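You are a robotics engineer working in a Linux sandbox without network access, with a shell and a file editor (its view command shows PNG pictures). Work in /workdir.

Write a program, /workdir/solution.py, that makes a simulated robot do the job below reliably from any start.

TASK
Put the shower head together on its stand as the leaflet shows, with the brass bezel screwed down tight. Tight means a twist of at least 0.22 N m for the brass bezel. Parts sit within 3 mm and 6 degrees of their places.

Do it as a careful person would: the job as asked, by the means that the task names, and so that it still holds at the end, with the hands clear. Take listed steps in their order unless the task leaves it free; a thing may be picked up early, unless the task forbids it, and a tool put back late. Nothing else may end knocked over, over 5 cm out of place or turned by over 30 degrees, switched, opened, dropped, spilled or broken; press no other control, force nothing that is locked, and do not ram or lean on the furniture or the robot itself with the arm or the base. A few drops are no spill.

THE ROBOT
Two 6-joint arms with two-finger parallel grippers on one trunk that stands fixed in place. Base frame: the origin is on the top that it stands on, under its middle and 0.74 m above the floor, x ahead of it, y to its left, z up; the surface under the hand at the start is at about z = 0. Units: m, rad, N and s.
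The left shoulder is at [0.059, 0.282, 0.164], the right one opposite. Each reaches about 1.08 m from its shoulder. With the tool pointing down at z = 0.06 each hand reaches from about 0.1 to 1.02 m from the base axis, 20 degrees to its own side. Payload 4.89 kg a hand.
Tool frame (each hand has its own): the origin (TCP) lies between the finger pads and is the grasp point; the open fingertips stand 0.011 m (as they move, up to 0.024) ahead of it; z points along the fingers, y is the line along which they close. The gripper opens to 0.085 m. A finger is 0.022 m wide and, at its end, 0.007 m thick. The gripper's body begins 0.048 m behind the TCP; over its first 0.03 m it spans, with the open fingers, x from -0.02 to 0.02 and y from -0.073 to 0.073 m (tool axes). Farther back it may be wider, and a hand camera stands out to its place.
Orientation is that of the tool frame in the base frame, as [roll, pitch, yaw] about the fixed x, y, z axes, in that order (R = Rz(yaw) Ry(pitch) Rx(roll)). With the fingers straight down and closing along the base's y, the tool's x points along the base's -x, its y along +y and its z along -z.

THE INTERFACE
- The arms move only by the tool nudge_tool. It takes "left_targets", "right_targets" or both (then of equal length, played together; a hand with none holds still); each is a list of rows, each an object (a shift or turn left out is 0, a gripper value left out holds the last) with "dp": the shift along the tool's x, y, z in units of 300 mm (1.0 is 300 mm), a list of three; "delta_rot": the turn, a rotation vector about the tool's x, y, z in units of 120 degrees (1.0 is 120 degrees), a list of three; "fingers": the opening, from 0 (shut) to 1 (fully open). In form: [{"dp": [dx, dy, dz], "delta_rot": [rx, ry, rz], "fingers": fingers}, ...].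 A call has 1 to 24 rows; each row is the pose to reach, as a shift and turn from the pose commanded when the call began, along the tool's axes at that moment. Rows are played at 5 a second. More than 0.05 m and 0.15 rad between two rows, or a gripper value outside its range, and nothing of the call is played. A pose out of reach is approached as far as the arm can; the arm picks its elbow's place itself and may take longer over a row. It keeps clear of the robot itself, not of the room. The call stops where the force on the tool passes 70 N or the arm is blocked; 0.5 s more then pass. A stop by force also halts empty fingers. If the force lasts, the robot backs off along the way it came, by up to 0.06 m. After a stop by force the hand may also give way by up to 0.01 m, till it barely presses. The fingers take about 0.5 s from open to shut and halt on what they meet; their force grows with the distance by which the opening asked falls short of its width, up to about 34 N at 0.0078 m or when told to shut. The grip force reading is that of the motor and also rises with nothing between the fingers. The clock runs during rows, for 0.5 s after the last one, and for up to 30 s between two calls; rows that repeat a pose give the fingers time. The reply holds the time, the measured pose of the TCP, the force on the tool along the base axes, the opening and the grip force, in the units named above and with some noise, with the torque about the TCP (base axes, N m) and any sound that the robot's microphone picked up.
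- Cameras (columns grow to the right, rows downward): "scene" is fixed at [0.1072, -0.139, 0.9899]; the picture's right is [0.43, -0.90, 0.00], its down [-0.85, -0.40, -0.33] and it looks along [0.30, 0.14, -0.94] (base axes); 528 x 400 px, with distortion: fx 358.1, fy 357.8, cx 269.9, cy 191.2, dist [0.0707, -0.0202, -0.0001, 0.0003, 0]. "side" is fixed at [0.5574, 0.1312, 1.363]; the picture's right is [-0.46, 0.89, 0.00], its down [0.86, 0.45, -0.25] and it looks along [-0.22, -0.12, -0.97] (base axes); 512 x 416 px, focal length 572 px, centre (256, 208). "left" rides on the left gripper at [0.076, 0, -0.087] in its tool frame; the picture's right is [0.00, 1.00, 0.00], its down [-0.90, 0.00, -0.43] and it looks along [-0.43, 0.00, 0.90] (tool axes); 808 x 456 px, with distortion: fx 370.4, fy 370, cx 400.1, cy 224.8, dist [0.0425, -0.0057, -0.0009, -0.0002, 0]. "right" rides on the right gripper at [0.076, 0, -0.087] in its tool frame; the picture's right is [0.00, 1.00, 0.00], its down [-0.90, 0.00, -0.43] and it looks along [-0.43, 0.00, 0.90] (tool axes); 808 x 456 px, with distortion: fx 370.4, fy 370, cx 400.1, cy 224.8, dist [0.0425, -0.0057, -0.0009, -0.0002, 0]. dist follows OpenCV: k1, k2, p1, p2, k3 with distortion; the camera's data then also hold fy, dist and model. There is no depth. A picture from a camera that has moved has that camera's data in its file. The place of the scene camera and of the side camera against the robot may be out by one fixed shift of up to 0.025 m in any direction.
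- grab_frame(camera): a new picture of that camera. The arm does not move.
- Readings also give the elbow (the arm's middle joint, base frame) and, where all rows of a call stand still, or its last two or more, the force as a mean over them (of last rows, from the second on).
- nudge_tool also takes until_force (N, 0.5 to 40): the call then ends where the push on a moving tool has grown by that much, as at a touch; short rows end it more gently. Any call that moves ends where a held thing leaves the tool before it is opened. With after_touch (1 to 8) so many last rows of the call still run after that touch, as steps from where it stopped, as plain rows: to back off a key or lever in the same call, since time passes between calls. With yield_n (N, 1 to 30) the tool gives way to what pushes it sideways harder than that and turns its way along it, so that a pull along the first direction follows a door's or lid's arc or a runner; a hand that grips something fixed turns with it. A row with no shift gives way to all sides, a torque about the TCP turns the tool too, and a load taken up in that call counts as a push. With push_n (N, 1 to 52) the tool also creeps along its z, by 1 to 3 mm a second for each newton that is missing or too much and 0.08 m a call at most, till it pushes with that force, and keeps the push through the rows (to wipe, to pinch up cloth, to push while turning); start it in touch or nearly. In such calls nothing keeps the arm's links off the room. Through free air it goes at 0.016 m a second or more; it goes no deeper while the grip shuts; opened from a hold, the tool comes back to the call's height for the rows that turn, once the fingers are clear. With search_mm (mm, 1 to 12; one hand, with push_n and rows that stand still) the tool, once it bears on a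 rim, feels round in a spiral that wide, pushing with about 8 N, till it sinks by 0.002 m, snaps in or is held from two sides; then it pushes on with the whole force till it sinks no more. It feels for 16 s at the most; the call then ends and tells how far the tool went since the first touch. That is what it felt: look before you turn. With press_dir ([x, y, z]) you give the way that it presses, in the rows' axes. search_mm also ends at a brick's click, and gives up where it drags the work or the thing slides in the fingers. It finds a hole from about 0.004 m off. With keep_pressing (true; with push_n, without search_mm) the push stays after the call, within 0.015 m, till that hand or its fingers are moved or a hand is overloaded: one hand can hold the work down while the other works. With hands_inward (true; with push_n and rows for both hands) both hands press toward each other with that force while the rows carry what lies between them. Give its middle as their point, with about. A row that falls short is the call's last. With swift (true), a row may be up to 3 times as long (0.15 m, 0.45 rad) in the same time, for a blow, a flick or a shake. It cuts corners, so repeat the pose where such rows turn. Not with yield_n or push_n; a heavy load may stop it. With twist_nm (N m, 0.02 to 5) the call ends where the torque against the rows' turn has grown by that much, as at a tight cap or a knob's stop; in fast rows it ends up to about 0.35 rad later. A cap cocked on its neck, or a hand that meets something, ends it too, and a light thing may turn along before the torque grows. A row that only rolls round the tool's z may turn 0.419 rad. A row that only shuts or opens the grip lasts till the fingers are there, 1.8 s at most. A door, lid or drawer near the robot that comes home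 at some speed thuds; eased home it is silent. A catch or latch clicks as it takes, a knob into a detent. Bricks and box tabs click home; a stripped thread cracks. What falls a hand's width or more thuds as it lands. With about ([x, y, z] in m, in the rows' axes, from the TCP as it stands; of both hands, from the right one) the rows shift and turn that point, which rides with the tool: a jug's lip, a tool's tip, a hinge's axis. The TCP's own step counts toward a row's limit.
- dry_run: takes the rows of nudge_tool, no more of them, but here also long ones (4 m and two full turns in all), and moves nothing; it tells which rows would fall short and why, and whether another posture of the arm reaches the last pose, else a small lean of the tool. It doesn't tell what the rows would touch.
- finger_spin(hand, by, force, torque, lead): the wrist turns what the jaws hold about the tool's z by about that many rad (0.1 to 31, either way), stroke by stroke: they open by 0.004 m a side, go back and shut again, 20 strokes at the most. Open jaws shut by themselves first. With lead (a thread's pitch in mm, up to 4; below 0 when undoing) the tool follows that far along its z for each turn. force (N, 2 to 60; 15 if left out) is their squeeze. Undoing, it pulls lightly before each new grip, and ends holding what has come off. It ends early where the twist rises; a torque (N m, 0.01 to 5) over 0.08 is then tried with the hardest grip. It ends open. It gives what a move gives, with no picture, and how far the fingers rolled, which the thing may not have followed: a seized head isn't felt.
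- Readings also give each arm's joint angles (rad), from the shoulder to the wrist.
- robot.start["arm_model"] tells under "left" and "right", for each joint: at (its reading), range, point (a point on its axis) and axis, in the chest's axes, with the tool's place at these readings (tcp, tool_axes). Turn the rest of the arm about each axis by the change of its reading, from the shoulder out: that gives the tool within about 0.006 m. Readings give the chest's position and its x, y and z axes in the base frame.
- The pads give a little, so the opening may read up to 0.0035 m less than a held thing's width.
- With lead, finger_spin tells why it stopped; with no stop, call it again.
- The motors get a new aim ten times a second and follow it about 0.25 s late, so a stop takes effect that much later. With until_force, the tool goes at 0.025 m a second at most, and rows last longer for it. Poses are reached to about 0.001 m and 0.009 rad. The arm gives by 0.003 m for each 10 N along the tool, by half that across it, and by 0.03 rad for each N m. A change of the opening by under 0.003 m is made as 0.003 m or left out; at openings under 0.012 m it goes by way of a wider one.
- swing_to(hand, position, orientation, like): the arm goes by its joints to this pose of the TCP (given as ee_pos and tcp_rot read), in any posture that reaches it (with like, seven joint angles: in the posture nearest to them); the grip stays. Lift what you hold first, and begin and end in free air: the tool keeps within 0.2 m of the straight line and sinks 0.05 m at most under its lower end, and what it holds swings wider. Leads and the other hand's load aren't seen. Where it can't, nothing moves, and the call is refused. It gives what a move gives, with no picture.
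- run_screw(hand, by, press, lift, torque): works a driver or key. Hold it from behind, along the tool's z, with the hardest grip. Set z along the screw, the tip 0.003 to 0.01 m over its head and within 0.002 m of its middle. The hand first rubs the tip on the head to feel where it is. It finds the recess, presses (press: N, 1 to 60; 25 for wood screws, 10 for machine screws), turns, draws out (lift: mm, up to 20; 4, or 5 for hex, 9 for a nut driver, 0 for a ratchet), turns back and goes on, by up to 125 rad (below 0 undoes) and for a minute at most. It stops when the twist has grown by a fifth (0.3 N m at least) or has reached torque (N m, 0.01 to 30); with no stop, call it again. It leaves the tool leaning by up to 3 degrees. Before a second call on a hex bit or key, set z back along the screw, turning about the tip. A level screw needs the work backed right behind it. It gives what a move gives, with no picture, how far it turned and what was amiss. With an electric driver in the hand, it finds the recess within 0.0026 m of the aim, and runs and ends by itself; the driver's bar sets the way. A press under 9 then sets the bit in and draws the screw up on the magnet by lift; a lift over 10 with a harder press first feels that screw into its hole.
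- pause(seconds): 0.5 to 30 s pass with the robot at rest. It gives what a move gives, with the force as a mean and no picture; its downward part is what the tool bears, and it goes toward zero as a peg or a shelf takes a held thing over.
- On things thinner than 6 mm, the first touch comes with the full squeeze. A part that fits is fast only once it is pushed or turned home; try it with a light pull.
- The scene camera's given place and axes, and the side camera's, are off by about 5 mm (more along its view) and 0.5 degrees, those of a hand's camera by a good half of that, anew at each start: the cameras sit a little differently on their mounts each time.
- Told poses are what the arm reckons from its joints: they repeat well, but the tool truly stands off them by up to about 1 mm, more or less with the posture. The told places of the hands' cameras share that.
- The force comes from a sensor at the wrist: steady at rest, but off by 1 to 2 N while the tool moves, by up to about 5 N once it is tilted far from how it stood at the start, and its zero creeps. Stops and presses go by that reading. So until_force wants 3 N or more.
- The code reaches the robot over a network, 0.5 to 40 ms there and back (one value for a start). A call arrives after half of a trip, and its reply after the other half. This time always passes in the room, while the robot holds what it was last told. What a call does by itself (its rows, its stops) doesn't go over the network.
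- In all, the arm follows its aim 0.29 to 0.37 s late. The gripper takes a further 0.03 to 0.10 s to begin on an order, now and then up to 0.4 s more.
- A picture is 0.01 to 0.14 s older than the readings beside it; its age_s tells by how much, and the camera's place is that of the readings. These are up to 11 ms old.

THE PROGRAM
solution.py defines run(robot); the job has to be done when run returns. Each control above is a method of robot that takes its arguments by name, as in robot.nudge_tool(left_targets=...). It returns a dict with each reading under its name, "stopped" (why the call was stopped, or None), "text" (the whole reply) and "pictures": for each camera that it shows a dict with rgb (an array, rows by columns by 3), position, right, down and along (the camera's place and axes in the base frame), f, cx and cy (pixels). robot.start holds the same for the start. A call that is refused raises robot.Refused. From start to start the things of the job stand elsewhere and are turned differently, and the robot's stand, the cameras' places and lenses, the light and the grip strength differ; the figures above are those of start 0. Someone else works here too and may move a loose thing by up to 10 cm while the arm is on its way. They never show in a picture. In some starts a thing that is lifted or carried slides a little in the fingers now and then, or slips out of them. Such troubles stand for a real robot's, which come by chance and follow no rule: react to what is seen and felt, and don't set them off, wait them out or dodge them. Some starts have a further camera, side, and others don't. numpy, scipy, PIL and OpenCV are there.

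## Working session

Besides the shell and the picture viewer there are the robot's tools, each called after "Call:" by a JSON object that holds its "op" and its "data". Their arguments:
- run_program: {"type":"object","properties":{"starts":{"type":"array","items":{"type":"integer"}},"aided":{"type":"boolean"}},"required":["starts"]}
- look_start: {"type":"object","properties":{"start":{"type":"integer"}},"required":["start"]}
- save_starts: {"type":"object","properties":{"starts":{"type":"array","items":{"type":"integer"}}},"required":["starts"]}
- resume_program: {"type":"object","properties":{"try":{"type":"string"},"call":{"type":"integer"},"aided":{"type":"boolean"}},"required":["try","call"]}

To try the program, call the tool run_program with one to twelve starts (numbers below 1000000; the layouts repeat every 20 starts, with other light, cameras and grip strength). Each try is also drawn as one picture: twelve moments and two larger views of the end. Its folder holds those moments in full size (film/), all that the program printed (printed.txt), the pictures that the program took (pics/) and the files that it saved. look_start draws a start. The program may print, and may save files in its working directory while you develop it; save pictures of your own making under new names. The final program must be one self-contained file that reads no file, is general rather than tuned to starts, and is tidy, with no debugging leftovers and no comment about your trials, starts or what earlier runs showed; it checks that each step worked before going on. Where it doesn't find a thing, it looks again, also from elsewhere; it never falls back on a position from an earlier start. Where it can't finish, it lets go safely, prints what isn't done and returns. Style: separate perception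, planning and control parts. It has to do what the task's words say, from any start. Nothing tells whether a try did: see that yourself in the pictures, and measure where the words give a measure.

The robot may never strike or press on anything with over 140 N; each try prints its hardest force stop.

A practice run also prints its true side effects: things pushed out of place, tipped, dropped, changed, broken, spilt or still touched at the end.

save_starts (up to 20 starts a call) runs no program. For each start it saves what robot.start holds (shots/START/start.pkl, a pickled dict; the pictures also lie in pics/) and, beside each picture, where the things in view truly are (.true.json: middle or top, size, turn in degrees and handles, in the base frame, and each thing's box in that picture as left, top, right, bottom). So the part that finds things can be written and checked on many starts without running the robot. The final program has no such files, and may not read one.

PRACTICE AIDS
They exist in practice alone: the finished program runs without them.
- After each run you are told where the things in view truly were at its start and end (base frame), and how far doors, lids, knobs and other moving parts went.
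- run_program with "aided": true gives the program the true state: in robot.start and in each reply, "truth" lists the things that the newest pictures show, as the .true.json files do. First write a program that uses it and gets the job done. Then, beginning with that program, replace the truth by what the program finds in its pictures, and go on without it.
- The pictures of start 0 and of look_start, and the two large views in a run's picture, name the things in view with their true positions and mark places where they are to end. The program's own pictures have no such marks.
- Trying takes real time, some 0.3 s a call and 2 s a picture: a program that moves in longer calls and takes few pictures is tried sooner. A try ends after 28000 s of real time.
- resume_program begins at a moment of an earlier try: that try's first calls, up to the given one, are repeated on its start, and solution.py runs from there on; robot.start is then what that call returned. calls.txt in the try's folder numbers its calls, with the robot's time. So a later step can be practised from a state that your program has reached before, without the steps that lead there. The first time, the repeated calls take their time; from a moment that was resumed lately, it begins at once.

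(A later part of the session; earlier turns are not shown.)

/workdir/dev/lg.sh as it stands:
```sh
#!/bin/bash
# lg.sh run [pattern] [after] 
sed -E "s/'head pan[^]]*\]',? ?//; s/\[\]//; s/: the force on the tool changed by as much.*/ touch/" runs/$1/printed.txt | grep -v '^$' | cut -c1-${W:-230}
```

Call:
{"op": "run_program", "data": {"starts": [168,140,141,142,143,144,146,147,149,150,151,152], "aided": true}}

```text
start 168: the program ran to its end; ended at 99 s after 96 calls; force stops 0; side effects: none; picture: runs/037_start168/film.png
truly, at the start (base frame, m): filter screen middle [0.252, -0.149, 0.019], turned 34.0 degrees; swirl insert middle [0.453, -0.065, 0.018], turned 154.0 degrees; nozzle plate middle [0.485, 0.035, 0.018], turned -178.0 degrees; sealing ring middle [0.315, -0.24, 0.021], turned -90.0 degrees; brass bezel middle [0.444, -0.227, 0.018], turned 14.0 degrees; shower head leaflet middle [0.636, 0.001, 0.133], turned -90.0 degrees; shower head shell middle [0.335, -0.035, 0.062], turned -90.0 degrees; shower head board middle [0.37, -0.035, 0.011], turned -90.0 degrees
truly, at the end (base frame, m): filter screen middle [0.252, -0.149, 0.019], turned 33.0 degrees; swirl insert middle [0.453, -0.065, 0.018], turned 154.0 degrees; nozzle plate middle [0.485, 0.035, 0.018], turned -178.0 degrees; sealing ring middle [0.318, -0.245, 0.021], turned -86.0 degrees; brass bezel middle [0.444, -0.227, 0.018], turned 14.0 degrees; shower head shell middle [0.335, -0.035, 0.062], turned -90.0 degrees; shower head board middle [0.37, -0.035, 0.011], turned -90.0 degrees; shower head leaflet middle [0.636, 0.001, 0.133], turned -90.0 degrees

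start 140: the program ran to its end; ended at 365 s after 390 calls; force stops 1, the hardest at 70 N; side effects: none; picture: runs/037_start140/film.png
truly, at the start (base frame, m): filter screen middle [0.386, 0.235, 0.019], turned 125.0 degrees; swirl insert middle [0.469, 0.013, 0.018], turned -111.0 degrees; nozzle plate middle [0.386, 0.151, 0.018], turned 136.0 degrees; sealing ring middle [0.315, -0.24, 0.021], turned -90.0 degrees; brass bezel middle [0.459, -0.13, 0.018], turned -89.0 degrees; shower head leaflet middle [0.657, -0.076, 0.133], turned -95.0 degrees; shower head shell middle [0.335, -0.035, 0.062], turned -90.0 degrees; shower head board middle [0.37, -0.035, 0.011], turned -90.0 degrees
truly, at the end (base frame, m): filter screen middle [0.386, 0.235, 0.019], turned 125.0 degrees; swirl insert middle [0.469, 0.013, 0.018], turned -111.0 degrees; nozzle plate middle [0.386, 0.151, 0.018], turned 137.0 degrees; sealing ring middle [0.315, -0.24, 0.021], turned -91.0 degrees; brass bezel middle [0.459, -0.13, 0.018], turned -89.0 degrees; shower head shell middle [0.335, -0.035, 0.062], turned -90.0 degrees; shower head board middle [0.37, -0.035, 0.011], turned -90.0 degrees; shower head leaflet middle [0.657, -0.076, 0.133], turned -95.0 degrees

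start 141: the program ran to its end; ended at 183 s after 190 calls; force stops 0; side effects: none; picture: runs/037_start141/film.png
truly, at the start (base frame, m): filter screen middle [0.222, 0.153, 0.019], turned 153.0 degrees; swirl insert middle [0.474, -0.098, 0.018], turned 103.0 degrees; nozzle plate middle [0.499, 0.096, 0.018], turned -142.0 degrees; sealing ring middle [0.315, -0.19, 0.021], turned -90.0 degrees; brass bezel middle [0.483, -0.192, 0.018], turned 136.0 degrees; shower head leaflet middle [0.668, 0.014, 0.133], turned -92.0 degrees
truly, at the end (base frame, m): filter screen middle [0.222, 0.153, 0.019], turned 153.0 degrees; swirl insert middle [0.474, -0.098, 0.018], turned 103.0 degrees; nozzle plate middle [0.499, 0.096, 0.018], turned -142.0 degrees; sealing ring middle [0.32, -0.168, 0.019], turned -92.0 degrees; brass bezel middle [0.483, -0.192, 0.018], turned 136.0 degrees; shower head shell middle [0.335, 0.015, 0.062], turned -90.0 degrees; shower head board middle [0.37, 0.015, 0.011], turned -90.0 degrees; shower head leaflet middle [0.668, 0.014, 0.133], turned -92.0 degrees

start 142: the program ran to its end; ended at 249 s after 262 calls; force stops 0; side effects: none; picture: runs/037_start142/film.png
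truly, at the start (base frame, m): filter screen middle [0.273, 0.098, 0.019], turned -88.0 degrees; swirl insert middle [0.376, -0.158, 0.018], turned 45.0 degrees; nozzle plate middle [0.493, -0.002, 0.018], turned 51.0 degrees; sealing ring middle [0.315, -0.24, 0.021], turned -90.0 degrees; brass bezel middle [0.44, -0.25, 0.018], turned -90.0 degrees; shower head leaflet middle [0.657, -0.055, 0.133], turned -87.0 degrees; shower head shell middle [0.335, -0.035, 0.062], turned -90.0 degrees; shower head board middle [0.37, -0.035, 0.011], turned -90.0 degrees
truly, at the end (base frame, m): filter screen middle [0.273, 0.098, 0.019], turned -88.0 degrees; swirl insert middle [0.376, -0.158, 0.018], turned 45.0 degrees; nozzle plate middle [0.493, -0.002, 0.018], turned 51.0 degrees; sealing ring middle [0.312, -0.246, 0.02], turned -84.0 degrees; brass bezel middle [0.44, -0.25, 0.018], turned -90.0 degrees; shower head shell middle [0.335, -0.035, 0.062], turned -90.0 degrees; shower head board middle [0.37, -0.035, 0.011], turned -90.0 degrees; shower head leaflet middle [0.657, -0.055, 0.133], turned -87.0 degrees

start 143: the program ran to its end; ended at 101 s after 95 calls; force stops 0; side effects: none; picture: runs/037_start143/film.png
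truly, at the start (base frame, m): filter screen middle [0.177, 0.182, 0.019], turned 45.0 degrees; swirl insert middle [0.436, -0.001, 0.018], turned 161.0 degrees; nozzle plate middle [0.395, 0.173, 0.018], turned -61.0 degrees; sealing ring middle [0.265, -0.19, 0.021], turned -90.0 degrees; brass bezel middle [0.372, -0.132, 0.018], turned 155.0 degrees; shower head leaflet middle [0.621, -0.026, 0.133], turned -89.0 degrees
truly, at the end (base frame, m): filter screen middle [0.177, 0.182, 0.019], turned 45.0 degrees; swirl insert middle [0.436, -0.001, 0.018], turned 161.0 degrees; nozzle plate middle [0.395, 0.173, 0.018], turned -61.0 degrees; sealing ring middle [0.259, -0.194, 0.02], turned -102.0 degrees; brass bezel middle [0.372, -0.132, 0.018], turned 155.0 degrees; shower head shell middle [0.285, 0.015, 0.062], turned -90.0 degrees; shower head board middle [0.32, 0.015, 0.011], turned -90.0 degrees; shower head leaflet middle [0.621, -0.026, 0.133], turned -89.0 degrees

start 144: the program ran to its end; ended at 137 s after 133 calls; force stops 0; side effects: none; picture: runs/037_start144/film.png
truly, at the start (base frame, m): filter screen middle [0.268, 0.19, 0.019], turned 76.0 degrees; swirl insert middle [0.496, -0.047, 0.018], turned 43.0 degrees; nozzle plate middle [0.406, 0.207, 0.018], turned -21.0 degrees; sealing ring middle [0.315, -0.19, 0.021], turned -90.0 degrees; brass bezel middle [0.49, -0.159, 0.018], turned 122.0 degrees; shower head leaflet middle [0.657, -0.024, 0.133], turned -91.0 degrees; shower head board middle [0.37, 0.015, 0.011], turned -90.0 degrees; shower head shell middle [0.335, 0.015, 0.062], turned -90.0 degrees
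truly, at the end (base frame, m): filter screen middle [0.268, 0.19, 0.019], turned 76.0 degrees; swirl insert middle [0.496, -0.047, 0.018], turned 43.0 degrees; nozzle plate middle [0.406, 0.207, 0.018], turned -21.0 degrees; sealing ring middle [0.312, -0.184, 0.02], turned -98.0 degrees; brass bezel middle [0.49, -0.159, 0.018], turned 123.0 degrees; shower head shell middle [0.335, 0.015, 0.062], turned -90.0 degrees; shower head board middle [0.37, 0.015, 0.011], turned -90.0 degrees; shower head leaflet middle [0.657, -0.024, 0.133], turned -91.0 degrees

start 146: the program ran to its end; ended at 70 s after 67 calls; force stops 0; side effects: none; picture: runs/037_start146/film.png
truly, at the start (base frame, m): filter screen middle [0.234, 0.138, 0.019], turned 143.0 degrees; swirl insert middle [0.509, -0.002, 0.018], turned -170.0 degrees; nozzle plate middle [0.356, 0.202, 0.018], turned -118.0 degrees; sealing ring middle [0.315, -0.19, 0.021], turned -90.0 degrees; brass bezel middle [0.432, -0.152, 0.018], turned 165.0 degrees; shower head leaflet middle [0.666, 0.031, 0.133], turned -90.0 degrees; shower head shell middle [0.335, 0.015, 0.062], turned -90.0 degrees; shower head board middle [0.37, 0.015, 0.011], turned -90.0 degrees
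truly, at the end (base frame, m): filter screen middle [0.234, 0.138, 0.019], turned 143.0 degrees; swirl insert middle [0.509, -0.002, 0.018], turned -170.0 degrees; nozzle plate middle [0.356, 0.202, 0.018], turned -118.0 degrees; sealing ring middle [0.318, -0.192, 0.021], turned -92.0 degrees; brass bezel middle [0.432, -0.152, 0.018], turned 165.0 degrees; shower head shell middle [0.335, 0.015, 0.062], turned -90.0 degrees; shower head board middle [0.37, 0.015, 0.011], turned -90.0 degrees; shower head leaflet middle [0.666, 0.031, 0.133], turned -90.0 degrees

start 147: the program ran to its end; ended at 220 s after 217 calls; force stops 0; side effects: none; picture: runs/037_start147/film.png
truly, at the start (base frame, m): filter screen middle [0.226, 0.061, 0.019], turned -77.0 degrees; swirl insert middle [0.494, 0.018, 0.018], turned 27.0 degrees; nozzle plate middle [0.346, 0.148, 0.018], turned 150.0 degrees; sealing ring middle [0.315, -0.19, 0.021], turned -90.0 degrees; brass bezel middle [0.467, -0.127, 0.018], turned -97.0 degrees; shower head leaflet middle [0.65, -0.093, 0.133], turned -91.0 degrees; shower head shell middle [0.335, 0.015, 0.062], turned -90.0 degrees; shower head board middle [0.37, 0.015, 0.011], turned -90.0 degrees
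truly, at the end (base frame, m): filter screen middle [0.226, 0.061, 0.019], turned -77.0 degrees; swirl insert middle [0.494, 0.018, 0.018], turned 27.0 degrees; nozzle plate middle [0.346, 0.148, 0.018], turned 150.0 degrees; sealing ring middle [0.32, -0.186, 0.021], turned -93.0 degrees; brass bezel middle [0.467, -0.127, 0.018], turned -97.0 degrees; shower head shell middle [0.335, 0.015, 0.062], turned -90.0 degrees; shower head board middle [0.37, 0.015, 0.011], turned -90.0 degrees; shower head leaflet middle [0.65, -0.093, 0.133], turned -91.0 degrees

start 149: the program ran to its end; ended at 278 s after 277 calls; force stops 0; side effects: none; picture: runs/037_start149/film.png
truly, at the start (base frame, m): filter screen middle [0.242, 0.027, 0.019], turned -16.0 degrees; swirl insert middle [0.452, -0.047, 0.018], turned 53.0 degrees; nozzle plate middle [0.471, -0.243, 0.018], turned -137.0 degrees; sealing ring middle [0.315, -0.29, 0.021], turned -90.0 degrees; brass bezel middle [0.35, -0.21, 0.018], turned 179.0 degrees; shower head leaflet middle [0.661, -0.006, 0.133], turned -87.0 degrees; shower head shell middle [0.335, -0.085, 0.062], turned -90.0 degrees; shower head board middle [0.37, -0.085, 0.011], turned -90.0 degrees
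truly, at the end (base frame, m): filter screen middle [0.242, 0.027, 0.019], turned -16.0 degrees; swirl insert middle [0.452, -0.047, 0.018], turned 53.0 degrees; nozzle plate middle [0.471, -0.243, 0.018], turned -137.0 degrees; sealing ring middle [0.314, -0.291, 0.021], turned -96.0 degrees; brass bezel middle [0.35, -0.21, 0.018], turned 179.0 degrees; shower head shell middle [0.335, -0.085, 0.062], turned -90.0 degrees; shower head board middle [0.37, -0.085, 0.011], turned -90.0 degrees; shower head leaflet middle [0.661, -0.006, 0.133], turned -87.0 degrees

start 150: the program ran to its end; ended at 233 s after 238 calls; force stops 0; side effects: sh board is still touched; picture: runs/037_start150/film.png
truly, at the start (base frame, m): filter screen middle [0.259, 0.234, 0.019], turned 100.0 degrees; swirl insert middle [0.392, -0.136, 0.018], turned -96.0 degrees; nozzle plate middle [0.405, 0.208, 0.018], turned -64.0 degrees; sealing ring middle [0.265, -0.14, 0.021], turned -90.0 degrees; brass bezel middle [0.448, 0.021, 0.018], turned -14.0 degrees; shower head leaflet middle [0.604, 0.082, 0.133], turned -90.0 degrees
truly, at the end (base frame, m): filter screen middle [0.259, 0.234, 0.019], turned 100.0 degrees; swirl insert middle [0.392, -0.136, 0.018], turned -96.0 degrees; nozzle plate middle [0.405, 0.208, 0.018], turned -64.0 degrees; sealing ring middle [0.265, -0.14, 0.021], turned -88.0 degrees; brass bezel middle [0.448, 0.021, 0.018], turned -14.0 degrees; shower head shell middle [0.285, 0.065, 0.062], turned -90.0 degrees; shower head board middle [0.32, 0.065, 0.011], turned -90.0 degrees; shower head leaflet middle [0.604, 0.082, 0.133], turned -90.0 degrees

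start 151: the program ran to its end; ended at 141 s after 142 calls; force stops 0; side effects: none; picture: runs/037_start151/film.png
truly, at the start (base frame, m): filter screen middle [0.121, -0.03, 0.019], turned 146.0 degrees; swirl insert middle [0.356, -0.22, 0.018], turned 18.0 degrees; nozzle plate middle [0.289, 0.121, 0.018], turned -168.0 degrees; sealing ring middle [0.215, -0.29, 0.021], turned -90.0 degrees; brass bezel middle [0.34, -0.3, 0.018], turned -90.0 degrees; shower head leaflet middle [0.553, -0.064, 0.133], turned -85.0 degrees
truly, at the end (base frame, m): filter screen middle [0.121, -0.03, 0.019], turned 146.0 degrees; swirl insert middle [0.356, -0.22, 0.018], turned 18.0 degrees; nozzle plate middle [0.289, 0.121, 0.018], turned -168.0 degrees; sealing ring middle [0.215, -0.289, 0.021], turned -89.0 degrees; brass bezel middle [0.34, -0.3, 0.018], turned -90.0 degrees; shower head shell middle [0.235, -0.085, 0.062], turned -90.0 degrees; shower head board middle [0.27, -0.085, 0.011], turned -90.0 degrees; shower head leaflet middle [0.553, -0.064, 0.133], turned -85.0 degrees

start 152: the program ran to its end; ended at 220 s after 250 calls; force stops 0; side effects: none; picture: runs/037_start152/film.png
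truly, at the start (base frame, m): filter screen middle [0.189, 0.088, 0.019], turned 78.0 degrees; swirl insert middle [0.379, 0.022, 0.018], turned 63.0 degrees; nozzle plate middle [0.38, -0.119, 0.018], turned 29.0 degrees; sealing ring middle [0.215, -0.29, 0.021], turned -90.0 degrees; brass bezel middle [0.225, -0.21, 0.018], turned -74.0 degrees; shower head leaflet middle [0.554, -0.05, 0.133], turned -85.0 degrees; shower head shell middle [0.235, -0.085, 0.062], turned -90.0 degrees
truly, at the end (base frame, m): filter screen middle [0.189, 0.088, 0.019], turned 77.0 degrees; swirl insert middle [0.378, 0.021, 0.018], turned 63.0 degrees; nozzle plate middle [0.379, -0.12, 0.018], turned 28.0 degrees; sealing ring middle [0.22, -0.286, 0.02], turned -90.0 degrees; brass bezel middle [0.224, -0.21, 0.018], turned -74.0 degrees; shower head shell middle [0.234, -0.085, 0.062], turned -90.0 degrees; shower head board middle [0.269, -0.085, 0.011], turned -90.0 degrees; shower head leaflet middle [0.554, -0.05, 0.133], turned -85.0 degrees
```

```bash
cd /workdir; for r in runs/037_*; do echo $r; grep -E "RES|Setback|Error" $r/printed.txt | cut -c1-200; done; dev/lg.sh 037_start140 | grep -B8 -A4 -m1 "passed its limit"; dev/lg.sh 037_start150 | tail -22
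```

```text
runs/037_start140
RES off=+0.0 d=-0.2 w0=9.5 w=5.4 ok=1 yaw=30 side=-1 q=0.92 depth=3.9 lean=32.7 roll=-1.7 w=5.4
RES off=-0.8 d=0.4 w0=9.2 w=5.4 ok=1 yaw=30 side=-1 q=0.91 depth=3.4 lean=33.8 roll=-0.7 w=5.4
RES off=+0.8 d=1.4 w0=9.5 w=5.1 ok=1 yaw=45 side=-1 q=0.91 depth=2.2 lean=29.2 roll=-1.9 w=5.1
RES off=-1.6 d=-1.4 w0=9.5 w=0.0 ok=0 yaw=45 side=-1 
RES off=+1.6 d=-2.3 w0=8.2 w=5.4 ok=1 yaw=0 side=-1 q=0.90 depth=3.4 lean=32.0 roll=0.7 w=5.4
RES off=-2.4 d=0.3 w0=9.2 w=5.4 ok=1 yaw=45 side=-1 q=0.90 depth=3.5 lean=34.4 roll=-1.8 w=5.4
RES off=+2.4 d=0.3 w0=8.2 w=5.1 ok=1 yaw=30 side=-1 q=0.91 depth=2.6 lean=29.3 roll=-0.5 w=5.1
RES off=+0.0 d=-1.0 w0=9.2 w=5.4 ok=1 yaw=45 side=1 q=0.91 depth=2.1 lean=32.2 roll=-1.0 w=5.4
RES off=-0.8 d=-0.6 w0=9.5 w=5.4 ok=1 yaw=30 side=-1 q=0.91 depth=3.4 lean=33.5 roll=-1.2 w=5.4
RES off=+0.8 d=-0.1 w0=8.5 w=5.4 ok=1 yaw=30 side=1 q=0.94 depth=2.2 lean=33.7 roll=-1.2 w=5.1
RES off=-1.6 d=0.9 w0=8.2 w=0.0 ok=0 yaw=45 side=1 
RES off=+1.6 d=2.3 w0=8.8 w=5.4 ok=1 yaw=0 side=-1 q=0.87 depth=3.0 lean=31.4 roll=-3.1 w=5.4
runs/037_start141
RES off=+0.0 d=-0.2 w0=9.5 w=5.6 ok=1 yaw=45 side=-1 q=0.88 depth=2.5 lean=34.8 roll=-1.1 w=5.6
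RES off=-0.8 d=-0.0 w0=9.2 w=5.6 ok=1 yaw=15 side=-1 q=0.88 depth=2.6 lean=35.4 roll=-1.2 w=5.6
RES off=+0.8 d=1.0 w0=8.8 w=5.6 ok=1 yaw=45 side=-1 q=0.86 depth=2.6 lean=32.6 roll=-2.1 w=5.6
RES off=-1.6 d=0.2 w0=9.2 w=5.2 ok=1 yaw=15 side=-1 q=0.89 depth=4.0 lean=36.2 roll=-0.6 w=5.2
RES off=+1.6 d=-0.4 w0=9.2 w=0.0 ok=0 yaw=30 side=1 
RES off holder [ 0.3186 -0.1727  0.0166 -0.2337  0.0453  0.    ]
runs/037_start142
RES off=+0.0 d=-0.2 w0=9.2 w=5.6 ok=1 yaw=30 side=1 q=0.93 depth=3.3 lean=34.9 roll=-1.4 w=5.6
RES off=-0.8 d=0.8 w0=8.4 w=5.6 ok=1 yaw=45 side=1 q=0.88 depth=2.8 lean=28.4 roll=-2.3 w=5.6
RES off=+0.8 d=0.3 w0=8.8 w=5.6 ok=1 yaw=30 side=1 q=0.91 depth=3.0 lean=34.9 roll=-1.4 w=5.6
RES off=-1.6 d=-1.0 w0=10.0 w=5.6 ok=1 yaw=45 side=-1 q=0.90 depth=3.7 lean=34.2 roll=-1.4 w=5.6
RES off=+1.6 d=-0.1 w0=10.0 w=5.6 ok=1 yaw=0 side=-1 q=0.88 depth=3.5 lean=29.2 roll=-1.5 w=5.6
RES off=-2.4 d=-0.3 w0=9.2 w=5.2 ok=1 yaw=15 side=-1 q=0.91 depth=4.0 lean=34.8 roll=-1.8 w=5.2
RES off=+2.4 d=0.3 w0=8.8 w=0.0 ok=0 yaw=15 side=-1 
RES off holder [ 0.3134 -0.2458  0.0186  0.2653 -0.1175  0.    ]
runs/037_start143
RES off=+0.0 d=0.0 w0=8.4 w=5.1 ok=0 yaw=45 side=1 q=0.49 depth=-1.7 lean=38.9 roll=-4.6 w=0.0
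RES off=-0.8 d=0.1 w0=8.4 w=5.1 ok=0 yaw=-30 side=1 q=0.23 depth=8.1 lean=49.4 roll=-9.9 w=0.0
RES off holder [ 0.2602 -0.1935  0.018   0.1429 -0.2412  0.    ]
runs/037_start144
RES off=+0.0 d=-0.1 w0=9.6 w=5.7 ok=1 yaw=30 side=1 q=0.92 depth=3.2 lean=33.0 roll=0.3 w=5.7
RES off=-0.8 d=0.2 w0=8.8 w=5.7 ok=1 yaw=-30 side=1 q=0.89 depth=3.0 lean=35.2 roll=-0.5 w=5.7
RES off=+0.8 d=0.2 w0=9.9 w=0.0 ok=0 yaw=30 side=1 
RES off holder [ 0.312  -0.1835  0.0178 -0.2537 -0.143   0.    ]
runs/037_start146
RES off=+0.0 d=-0.2 w0=9.5 w=5.6 ok=0 yaw=45 side=-1 q=0.26 depth=3.3 lean=42.2 roll=-3.4 w=0.0
RES off holder [ 0.3172 -0.1913  0.0198  0.1347  0.2078  0.    ]
runs/037_start147
RES off=+0.0 d=-0.1 w0=9.2 w=5.5 ok=1 yaw=60 side=1 q=0.92 depth=3.8 lean=33.3 roll=-0.7 w=5.5
RES off=+0.8 d=-0.3 w0=8.5 w=5.5 ok=1 yaw=45 side=-1 q=0.89 depth=3.1 lean=38.2 roll=-0.1 w=5.3
RES off=-0.8 d=0.5 w0=10.0 w=5.5 ok=1 yaw=0 side=-1 q=0.88 depth=3.4 lean=35.4 roll=0.6 w=5.5
RES off=+1.6 d=1.0 w0=9.5 w=5.5 ok=1 yaw=0 side=-1 q=0.88 depth=2.6 lean=32.4 roll=0.6 w=5.5
RES off=-1.6 d=0.1 w0=9.5 w=5.3 ok=1 yaw=15 side=-1 q=0.89 depth=3.7 lean=36.0 roll=0.2 w=5.3
RES off=+2.4 d=-0.5 w0=9.2 w=0.0 ok=0 yaw=-30 side=1 
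RES off holder [ 0.3194 -0.185   0.0185 -0.1721  0.2063  0.    ]
runs/037_start149
RES off=+0.0 d=-0.1 w0=9.6 w=5.6 ok=1 yaw=30 side=1 q=0.91 depth=4.5 lean=34.7 roll=-0.4 w=5.6
RES off=+0.8 d=-0.2 w0=9.2 w=5.6 ok=1 yaw=0 side=-1 q=0.86 depth=1.8 lean=30.4 roll=0.2 w=5.6
RES off=-0.8 d=0.1 w0=9.6 w=5.6 ok=1 yaw=15 side=-1 q=0.85 depth=2.5 lean=35.8 roll=0.6 w=5.6
RES off=+1.6 d=0.0 w0=8.8 w=5.6 ok=1 yaw=45 side=-1 q=0.88 depth=2.7 lean=33.6 roll=-0.5 w=5.6
RES off=-1.6 d=0.8 w0=10.0 w=5.2 ok=1 yaw=30 side=-1 q=0.90 depth=3.1 lean=35.4 roll=-0.3 w=5.2
RES off=+2.4 d=0.4 w0=8.4 w=5.6 ok=1 yaw=15 side=-1 q=0.87 depth=2.5 lean=34.0 roll=-1.2 w=5.6
RES off=-2.4 d=0.3 w0=9.2 w=5.6 ok=1 yaw=45 side=-1 q=0.86 depth=2.5 lean=38.5 roll=-0.9 w=5.6
    raise Setback(f'the {self.side} hand did not get through: {stopped or "out of reach"}')
<run_path>.Setback: the right hand did not get through: stopped in row 2 (right hand): the held thing left the tool; the commanded pose is now the measured one
runs/037_start150
RES off=+0.0 d=-0.2 w0=9.7 w=5.7 ok=1 yaw=15 side=-1 q=0.87 depth=3.9 lean=32.6 roll=0.9 w=5.7
RES off=+0.8 d=1.4 w0=8.1 w=5.7 ok=1 yaw=45 side=-1 q=0.87 depth=5.0 lean=35.0 roll=0.7 w=5.7
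RES off=-0.8 d=-0.3 w0=8.4 w=5.7 ok=1 yaw=-30 side=1 q=0.84 depth=4.8 lean=31.8 roll=1.8 w=5.7
RES off=+1.6 d=0.0 w0=8.1 w=5.7 ok=1 yaw=45 side=-1 q=0.87 depth=4.2 lean=33.2 roll=-0.4 w=5.7
RES off=-1.6 d=-0.6 w0=8.9 w=5.7 ok=1 yaw=45 side=1 q=0.88 depth=4.3 lean=34.0 roll=-0.5 w=5.7
RES off=+2.4 d=-0.5 w0=8.9 w=5.7 ok=1 yaw=45 side=1 q=0.88 depth=4.2 lean=31.2 roll=0.7 w=5.7
    raise Setback('the finger did not meet the holder')
<run_path>.Setback: the finger did not meet the holder
runs/037_start151
RES off=+0.0 d=-0.1 w0=10.1 w=5.6 ok=1 yaw=30 side=1 q=0.94 depth=3.6 lean=32.4 roll=-1.0 w=5.6
RES off=+0.8 d=-0.0 w0=9.2 w=5.6 ok=1 yaw=-30 side=1 q=0.83 depth=1.0 lean=32.4 roll=2.0 w=5.6
RES off=-0.8 d=2.9 w0=9.2 w=5.6 ok=1 yaw=30 side=1 q=0.94 depth=4.2 lean=34.7 roll=-1.5 w=5.6
    raise Setback('the finger did not meet the holder')
<run_path>.Setback: the finger did not meet the holder
runs/037_start152
RES off=+0.0 d=-0.2 w0=8.1 w=5.5 ok=1 yaw=-60 side=1 q=0.86 depth=2.8 lean=35.0 roll=-0.4 w=5.5
RES off=-0.8 d=-0.1 w0=9.3 w=5.5 ok=1 yaw=-60 side=1 q=0.86 depth=2.4 lean=34.8 roll=-1.3 w=5.5
RES off=+0.8 d=-0.1 w0=8.1 w=5.5 ok=1 yaw=-60 side=1 q=0.87 depth=2.7 lean=33.6 roll=-0.5 w=5.5
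RES off=-1.6 d=0.7 w0=9.9 w=5.5 ok=1 yaw=-60 side=1 q=0.86 depth=3.0 lean=34.9 roll=-1.0 w=5.5
RES off=+1.6 d=0.6 w0=9.3 w=5.5 ok=1 yaw=-60 side=1 q=0.85 depth=2.6 lean=32.0 roll=-0.6 w=5.5
RES off=-2.4 d=0.1 w0=8.4 w=5.5 ok=1 yaw=-60 side=1 q=0.87 depth=2.4 lean=32.9 roll=-1.1 w=5.5
RES off=+2.4 d=0.0 w0=9.3 w=0.0 ok=0 yaw=-60 side=1 
RES off holder [ 0.2192 -0.2871  0.0184 -0.1629  0.2527  0.    ]
runs/037_start168
RES off=+0.0 d=-0.2 w0=8.0 w=5.6 ok=1 yaw=15 side=-1 q=0.92 depth=4.5 lean=35.0 roll=-1.1 w=5.6
RES off=+0.8 d=0.7 w0=9.2 w=0.0 ok=0 yaw=15 side=-1 
RES off holder [ 0.3189 -0.247   0.0187  0.2045  0.1283  0.    ]
    125.9 r grip<run n=1  p=[ 346.7 -269.5   85.8] yaw=45 F=[-0.3 -1.5 -0.2] Tz=-0.09 w=9.5 
  measure pinch_ring holder of the ring q=0.97 [ 0.3161 -0.2402  0.0098] tilt [0. 0.] vs guess [ 0.2 -1.7  0.1] truth 
    127.1 r feel<move<pinch_ring n=2  p=[ 348.1 -271.5   47.2] yaw=45 F=[-0.2 -1.9  1.2] Tz=-0.09 w=9.5 
    127.9 r feel<move<settle n=1  p=[ 349.1 -272.2   46.4] yaw=45 F=[-0.5 -1.6  0.2] Tz=-0.09 w=9.5 
    128.8 r feel<move<settle n=1  p=[ 348.5 -270.8   46.2] yaw=45 F=[-0.5 -1.5  0. ] Tz=-0.09 w=9.5 
    133.6 r feel<shift<pinch_ring n=24 {'until_force': 3} p=[ 344.2 -266.7   37.8] yaw=45 F=[-0.4 -1.4  0.5] Tz=-0.07 w=9.5 ['stopped in row 22 (right hand) touch
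    134.8 r feel<move<pinch_ring n=3  p=[ 345.2 -267.3   38.7] yaw=45 F=[-0.5 -1.7  0.2] Tz=-0.09 w=9.5 
    135.7 r feel<move<pinch_ring n=1  p=[ 345.4 -268.8   38.8] yaw=45 F=[-0.2 -1.7  0.9] Tz=-0.13 w=9.5 
    136.6 r grip<pinch_ring<run n=1  p=[ 345.2 -268.7   41.5] yaw=45 F=[ 0.  -2.2  0.5] Tz=-0.11 w=0.0 ['stops so far: 1, the hardest at 70 N', 'stopped in row 1 (right hand): the force on the tool passed its limit at 70 N (the re
RES off=-1.6 d=-1.4 w0=9.5 w=0.0 ok=0 yaw=45 side=-1 
    137.6 r grip<run n=1  p=[ 345.1 -268.6   41.5] yaw=45 F=[-0.5 -1.8  0.2] Tz=-0.11 w=9.9 ['stops so far: 1, the hardest at 70 N']
    139.1 r feel<shift<run n=4  p=[ 351.2 -274.7   54.2] yaw=45 F=[-0.8 -2.  -0.6] Tz=-0.17 w=9.9 ['stops so far: 1, the hardest at 70 N']
    140.1 r feel<shift<run n=2  p=[ 350.5 -274.2   84.5] yaw=45 F=[ 0.  -1.6 -0.5] Tz=-0.08 w=9.9 ['stops so far: 1, the hardest at 70 N']
    218.7 r grip<run n=1  p=[ 231.3 -108.2   82.9] yaw=45 F=[ 0.5 -0.6 -1.9] Tz=0.03 w=85.3 
    220.1 r feel<move<rise n=3  p=[ 231.3 -108.5  179.7] yaw=45 F=[ 0.   0.8 -1.5] Tz=0.00 w=85.3 
    221.3 r feel<move<travel n=3  p=[ 243.2 -104.6  179.4] yaw=30 F=[ 0.8 -0.8 -2.7] Tz=0.03 w=85.3 
    222.5 r feel<move<travel n=3  p=[ 243.5 -104.9   86.9] yaw=30 F=[ 0.  -0.8 -0.6] Tz=0.09 w=85.3 
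  look v023_run right t=222 real=412
  measure run sealing ring q=0.98 [ 0.2632 -0.1402  0.0191] tilt [-0.  -0.4] vs guess [-0.5  0.4  0.2] truth [([0.265, -0.14, 0.021], [0.019, 0.023], 0)]
  measure run holder of the ring q=0.94 [ 0.2634 -0.1399  0.0102] tilt [0. 0.] vs guess [0.2 0.3 0.1] truth 
    224.2 r grip<run n=1  p=[ 243.4 -104.8   87.1] yaw=30 F=[ 0.4 -1.6 -0.8] Tz=0.10 w=10.0 
  measure pinch_ring holder of the ring q=0.94 [ 0.2634 -0.1399  0.0102] tilt [0. 0.] vs guess [0.2 0.3 0.1] truth 
    225.5 r feel<move<pinch_ring n=3  p=[ 240.4 -100.3   45.8] yaw=30 F=[-0.1 -0.9 -1.4] Tz=0.11 w=10.0 
    226.3 r feel<move<settle n=1  p=[ 240.1 -101.2   46.9] yaw=30 F=[ 0.5 -0.5 -1.7] Tz=0.04 w=10.0 
    227.2 r feel<move<settle n=1  p=[ 240.3 -100.2   46.8] yaw=30 F=[ 0.4 -0.8 -0.9] Tz=0.05 w=10.0 
    232.6 r feel<shift<pinch_ring n=24 {'until_force': 3} p=[ 244.3 -106.7   36.6] yaw=30 F=[ 0.8 -0.6  1.5] Tz=-0.04 w=10.0 
Traceback (most recent call last):
  File "solution.py", line 1008, in run
    _run(robot)
    ~~~~^^^^^^^
  File "solution.py", line 1030, in _run
    p2 = job.pinch_ring(H, hold, yaw, pose, view); w2 = H.opening; at = H.tool
  File "solution.py", line 845, in pinch_ring
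    raise Setback('the finger did not meet the holder')
<run_path>.Setback: the finger did not meet the holder
```

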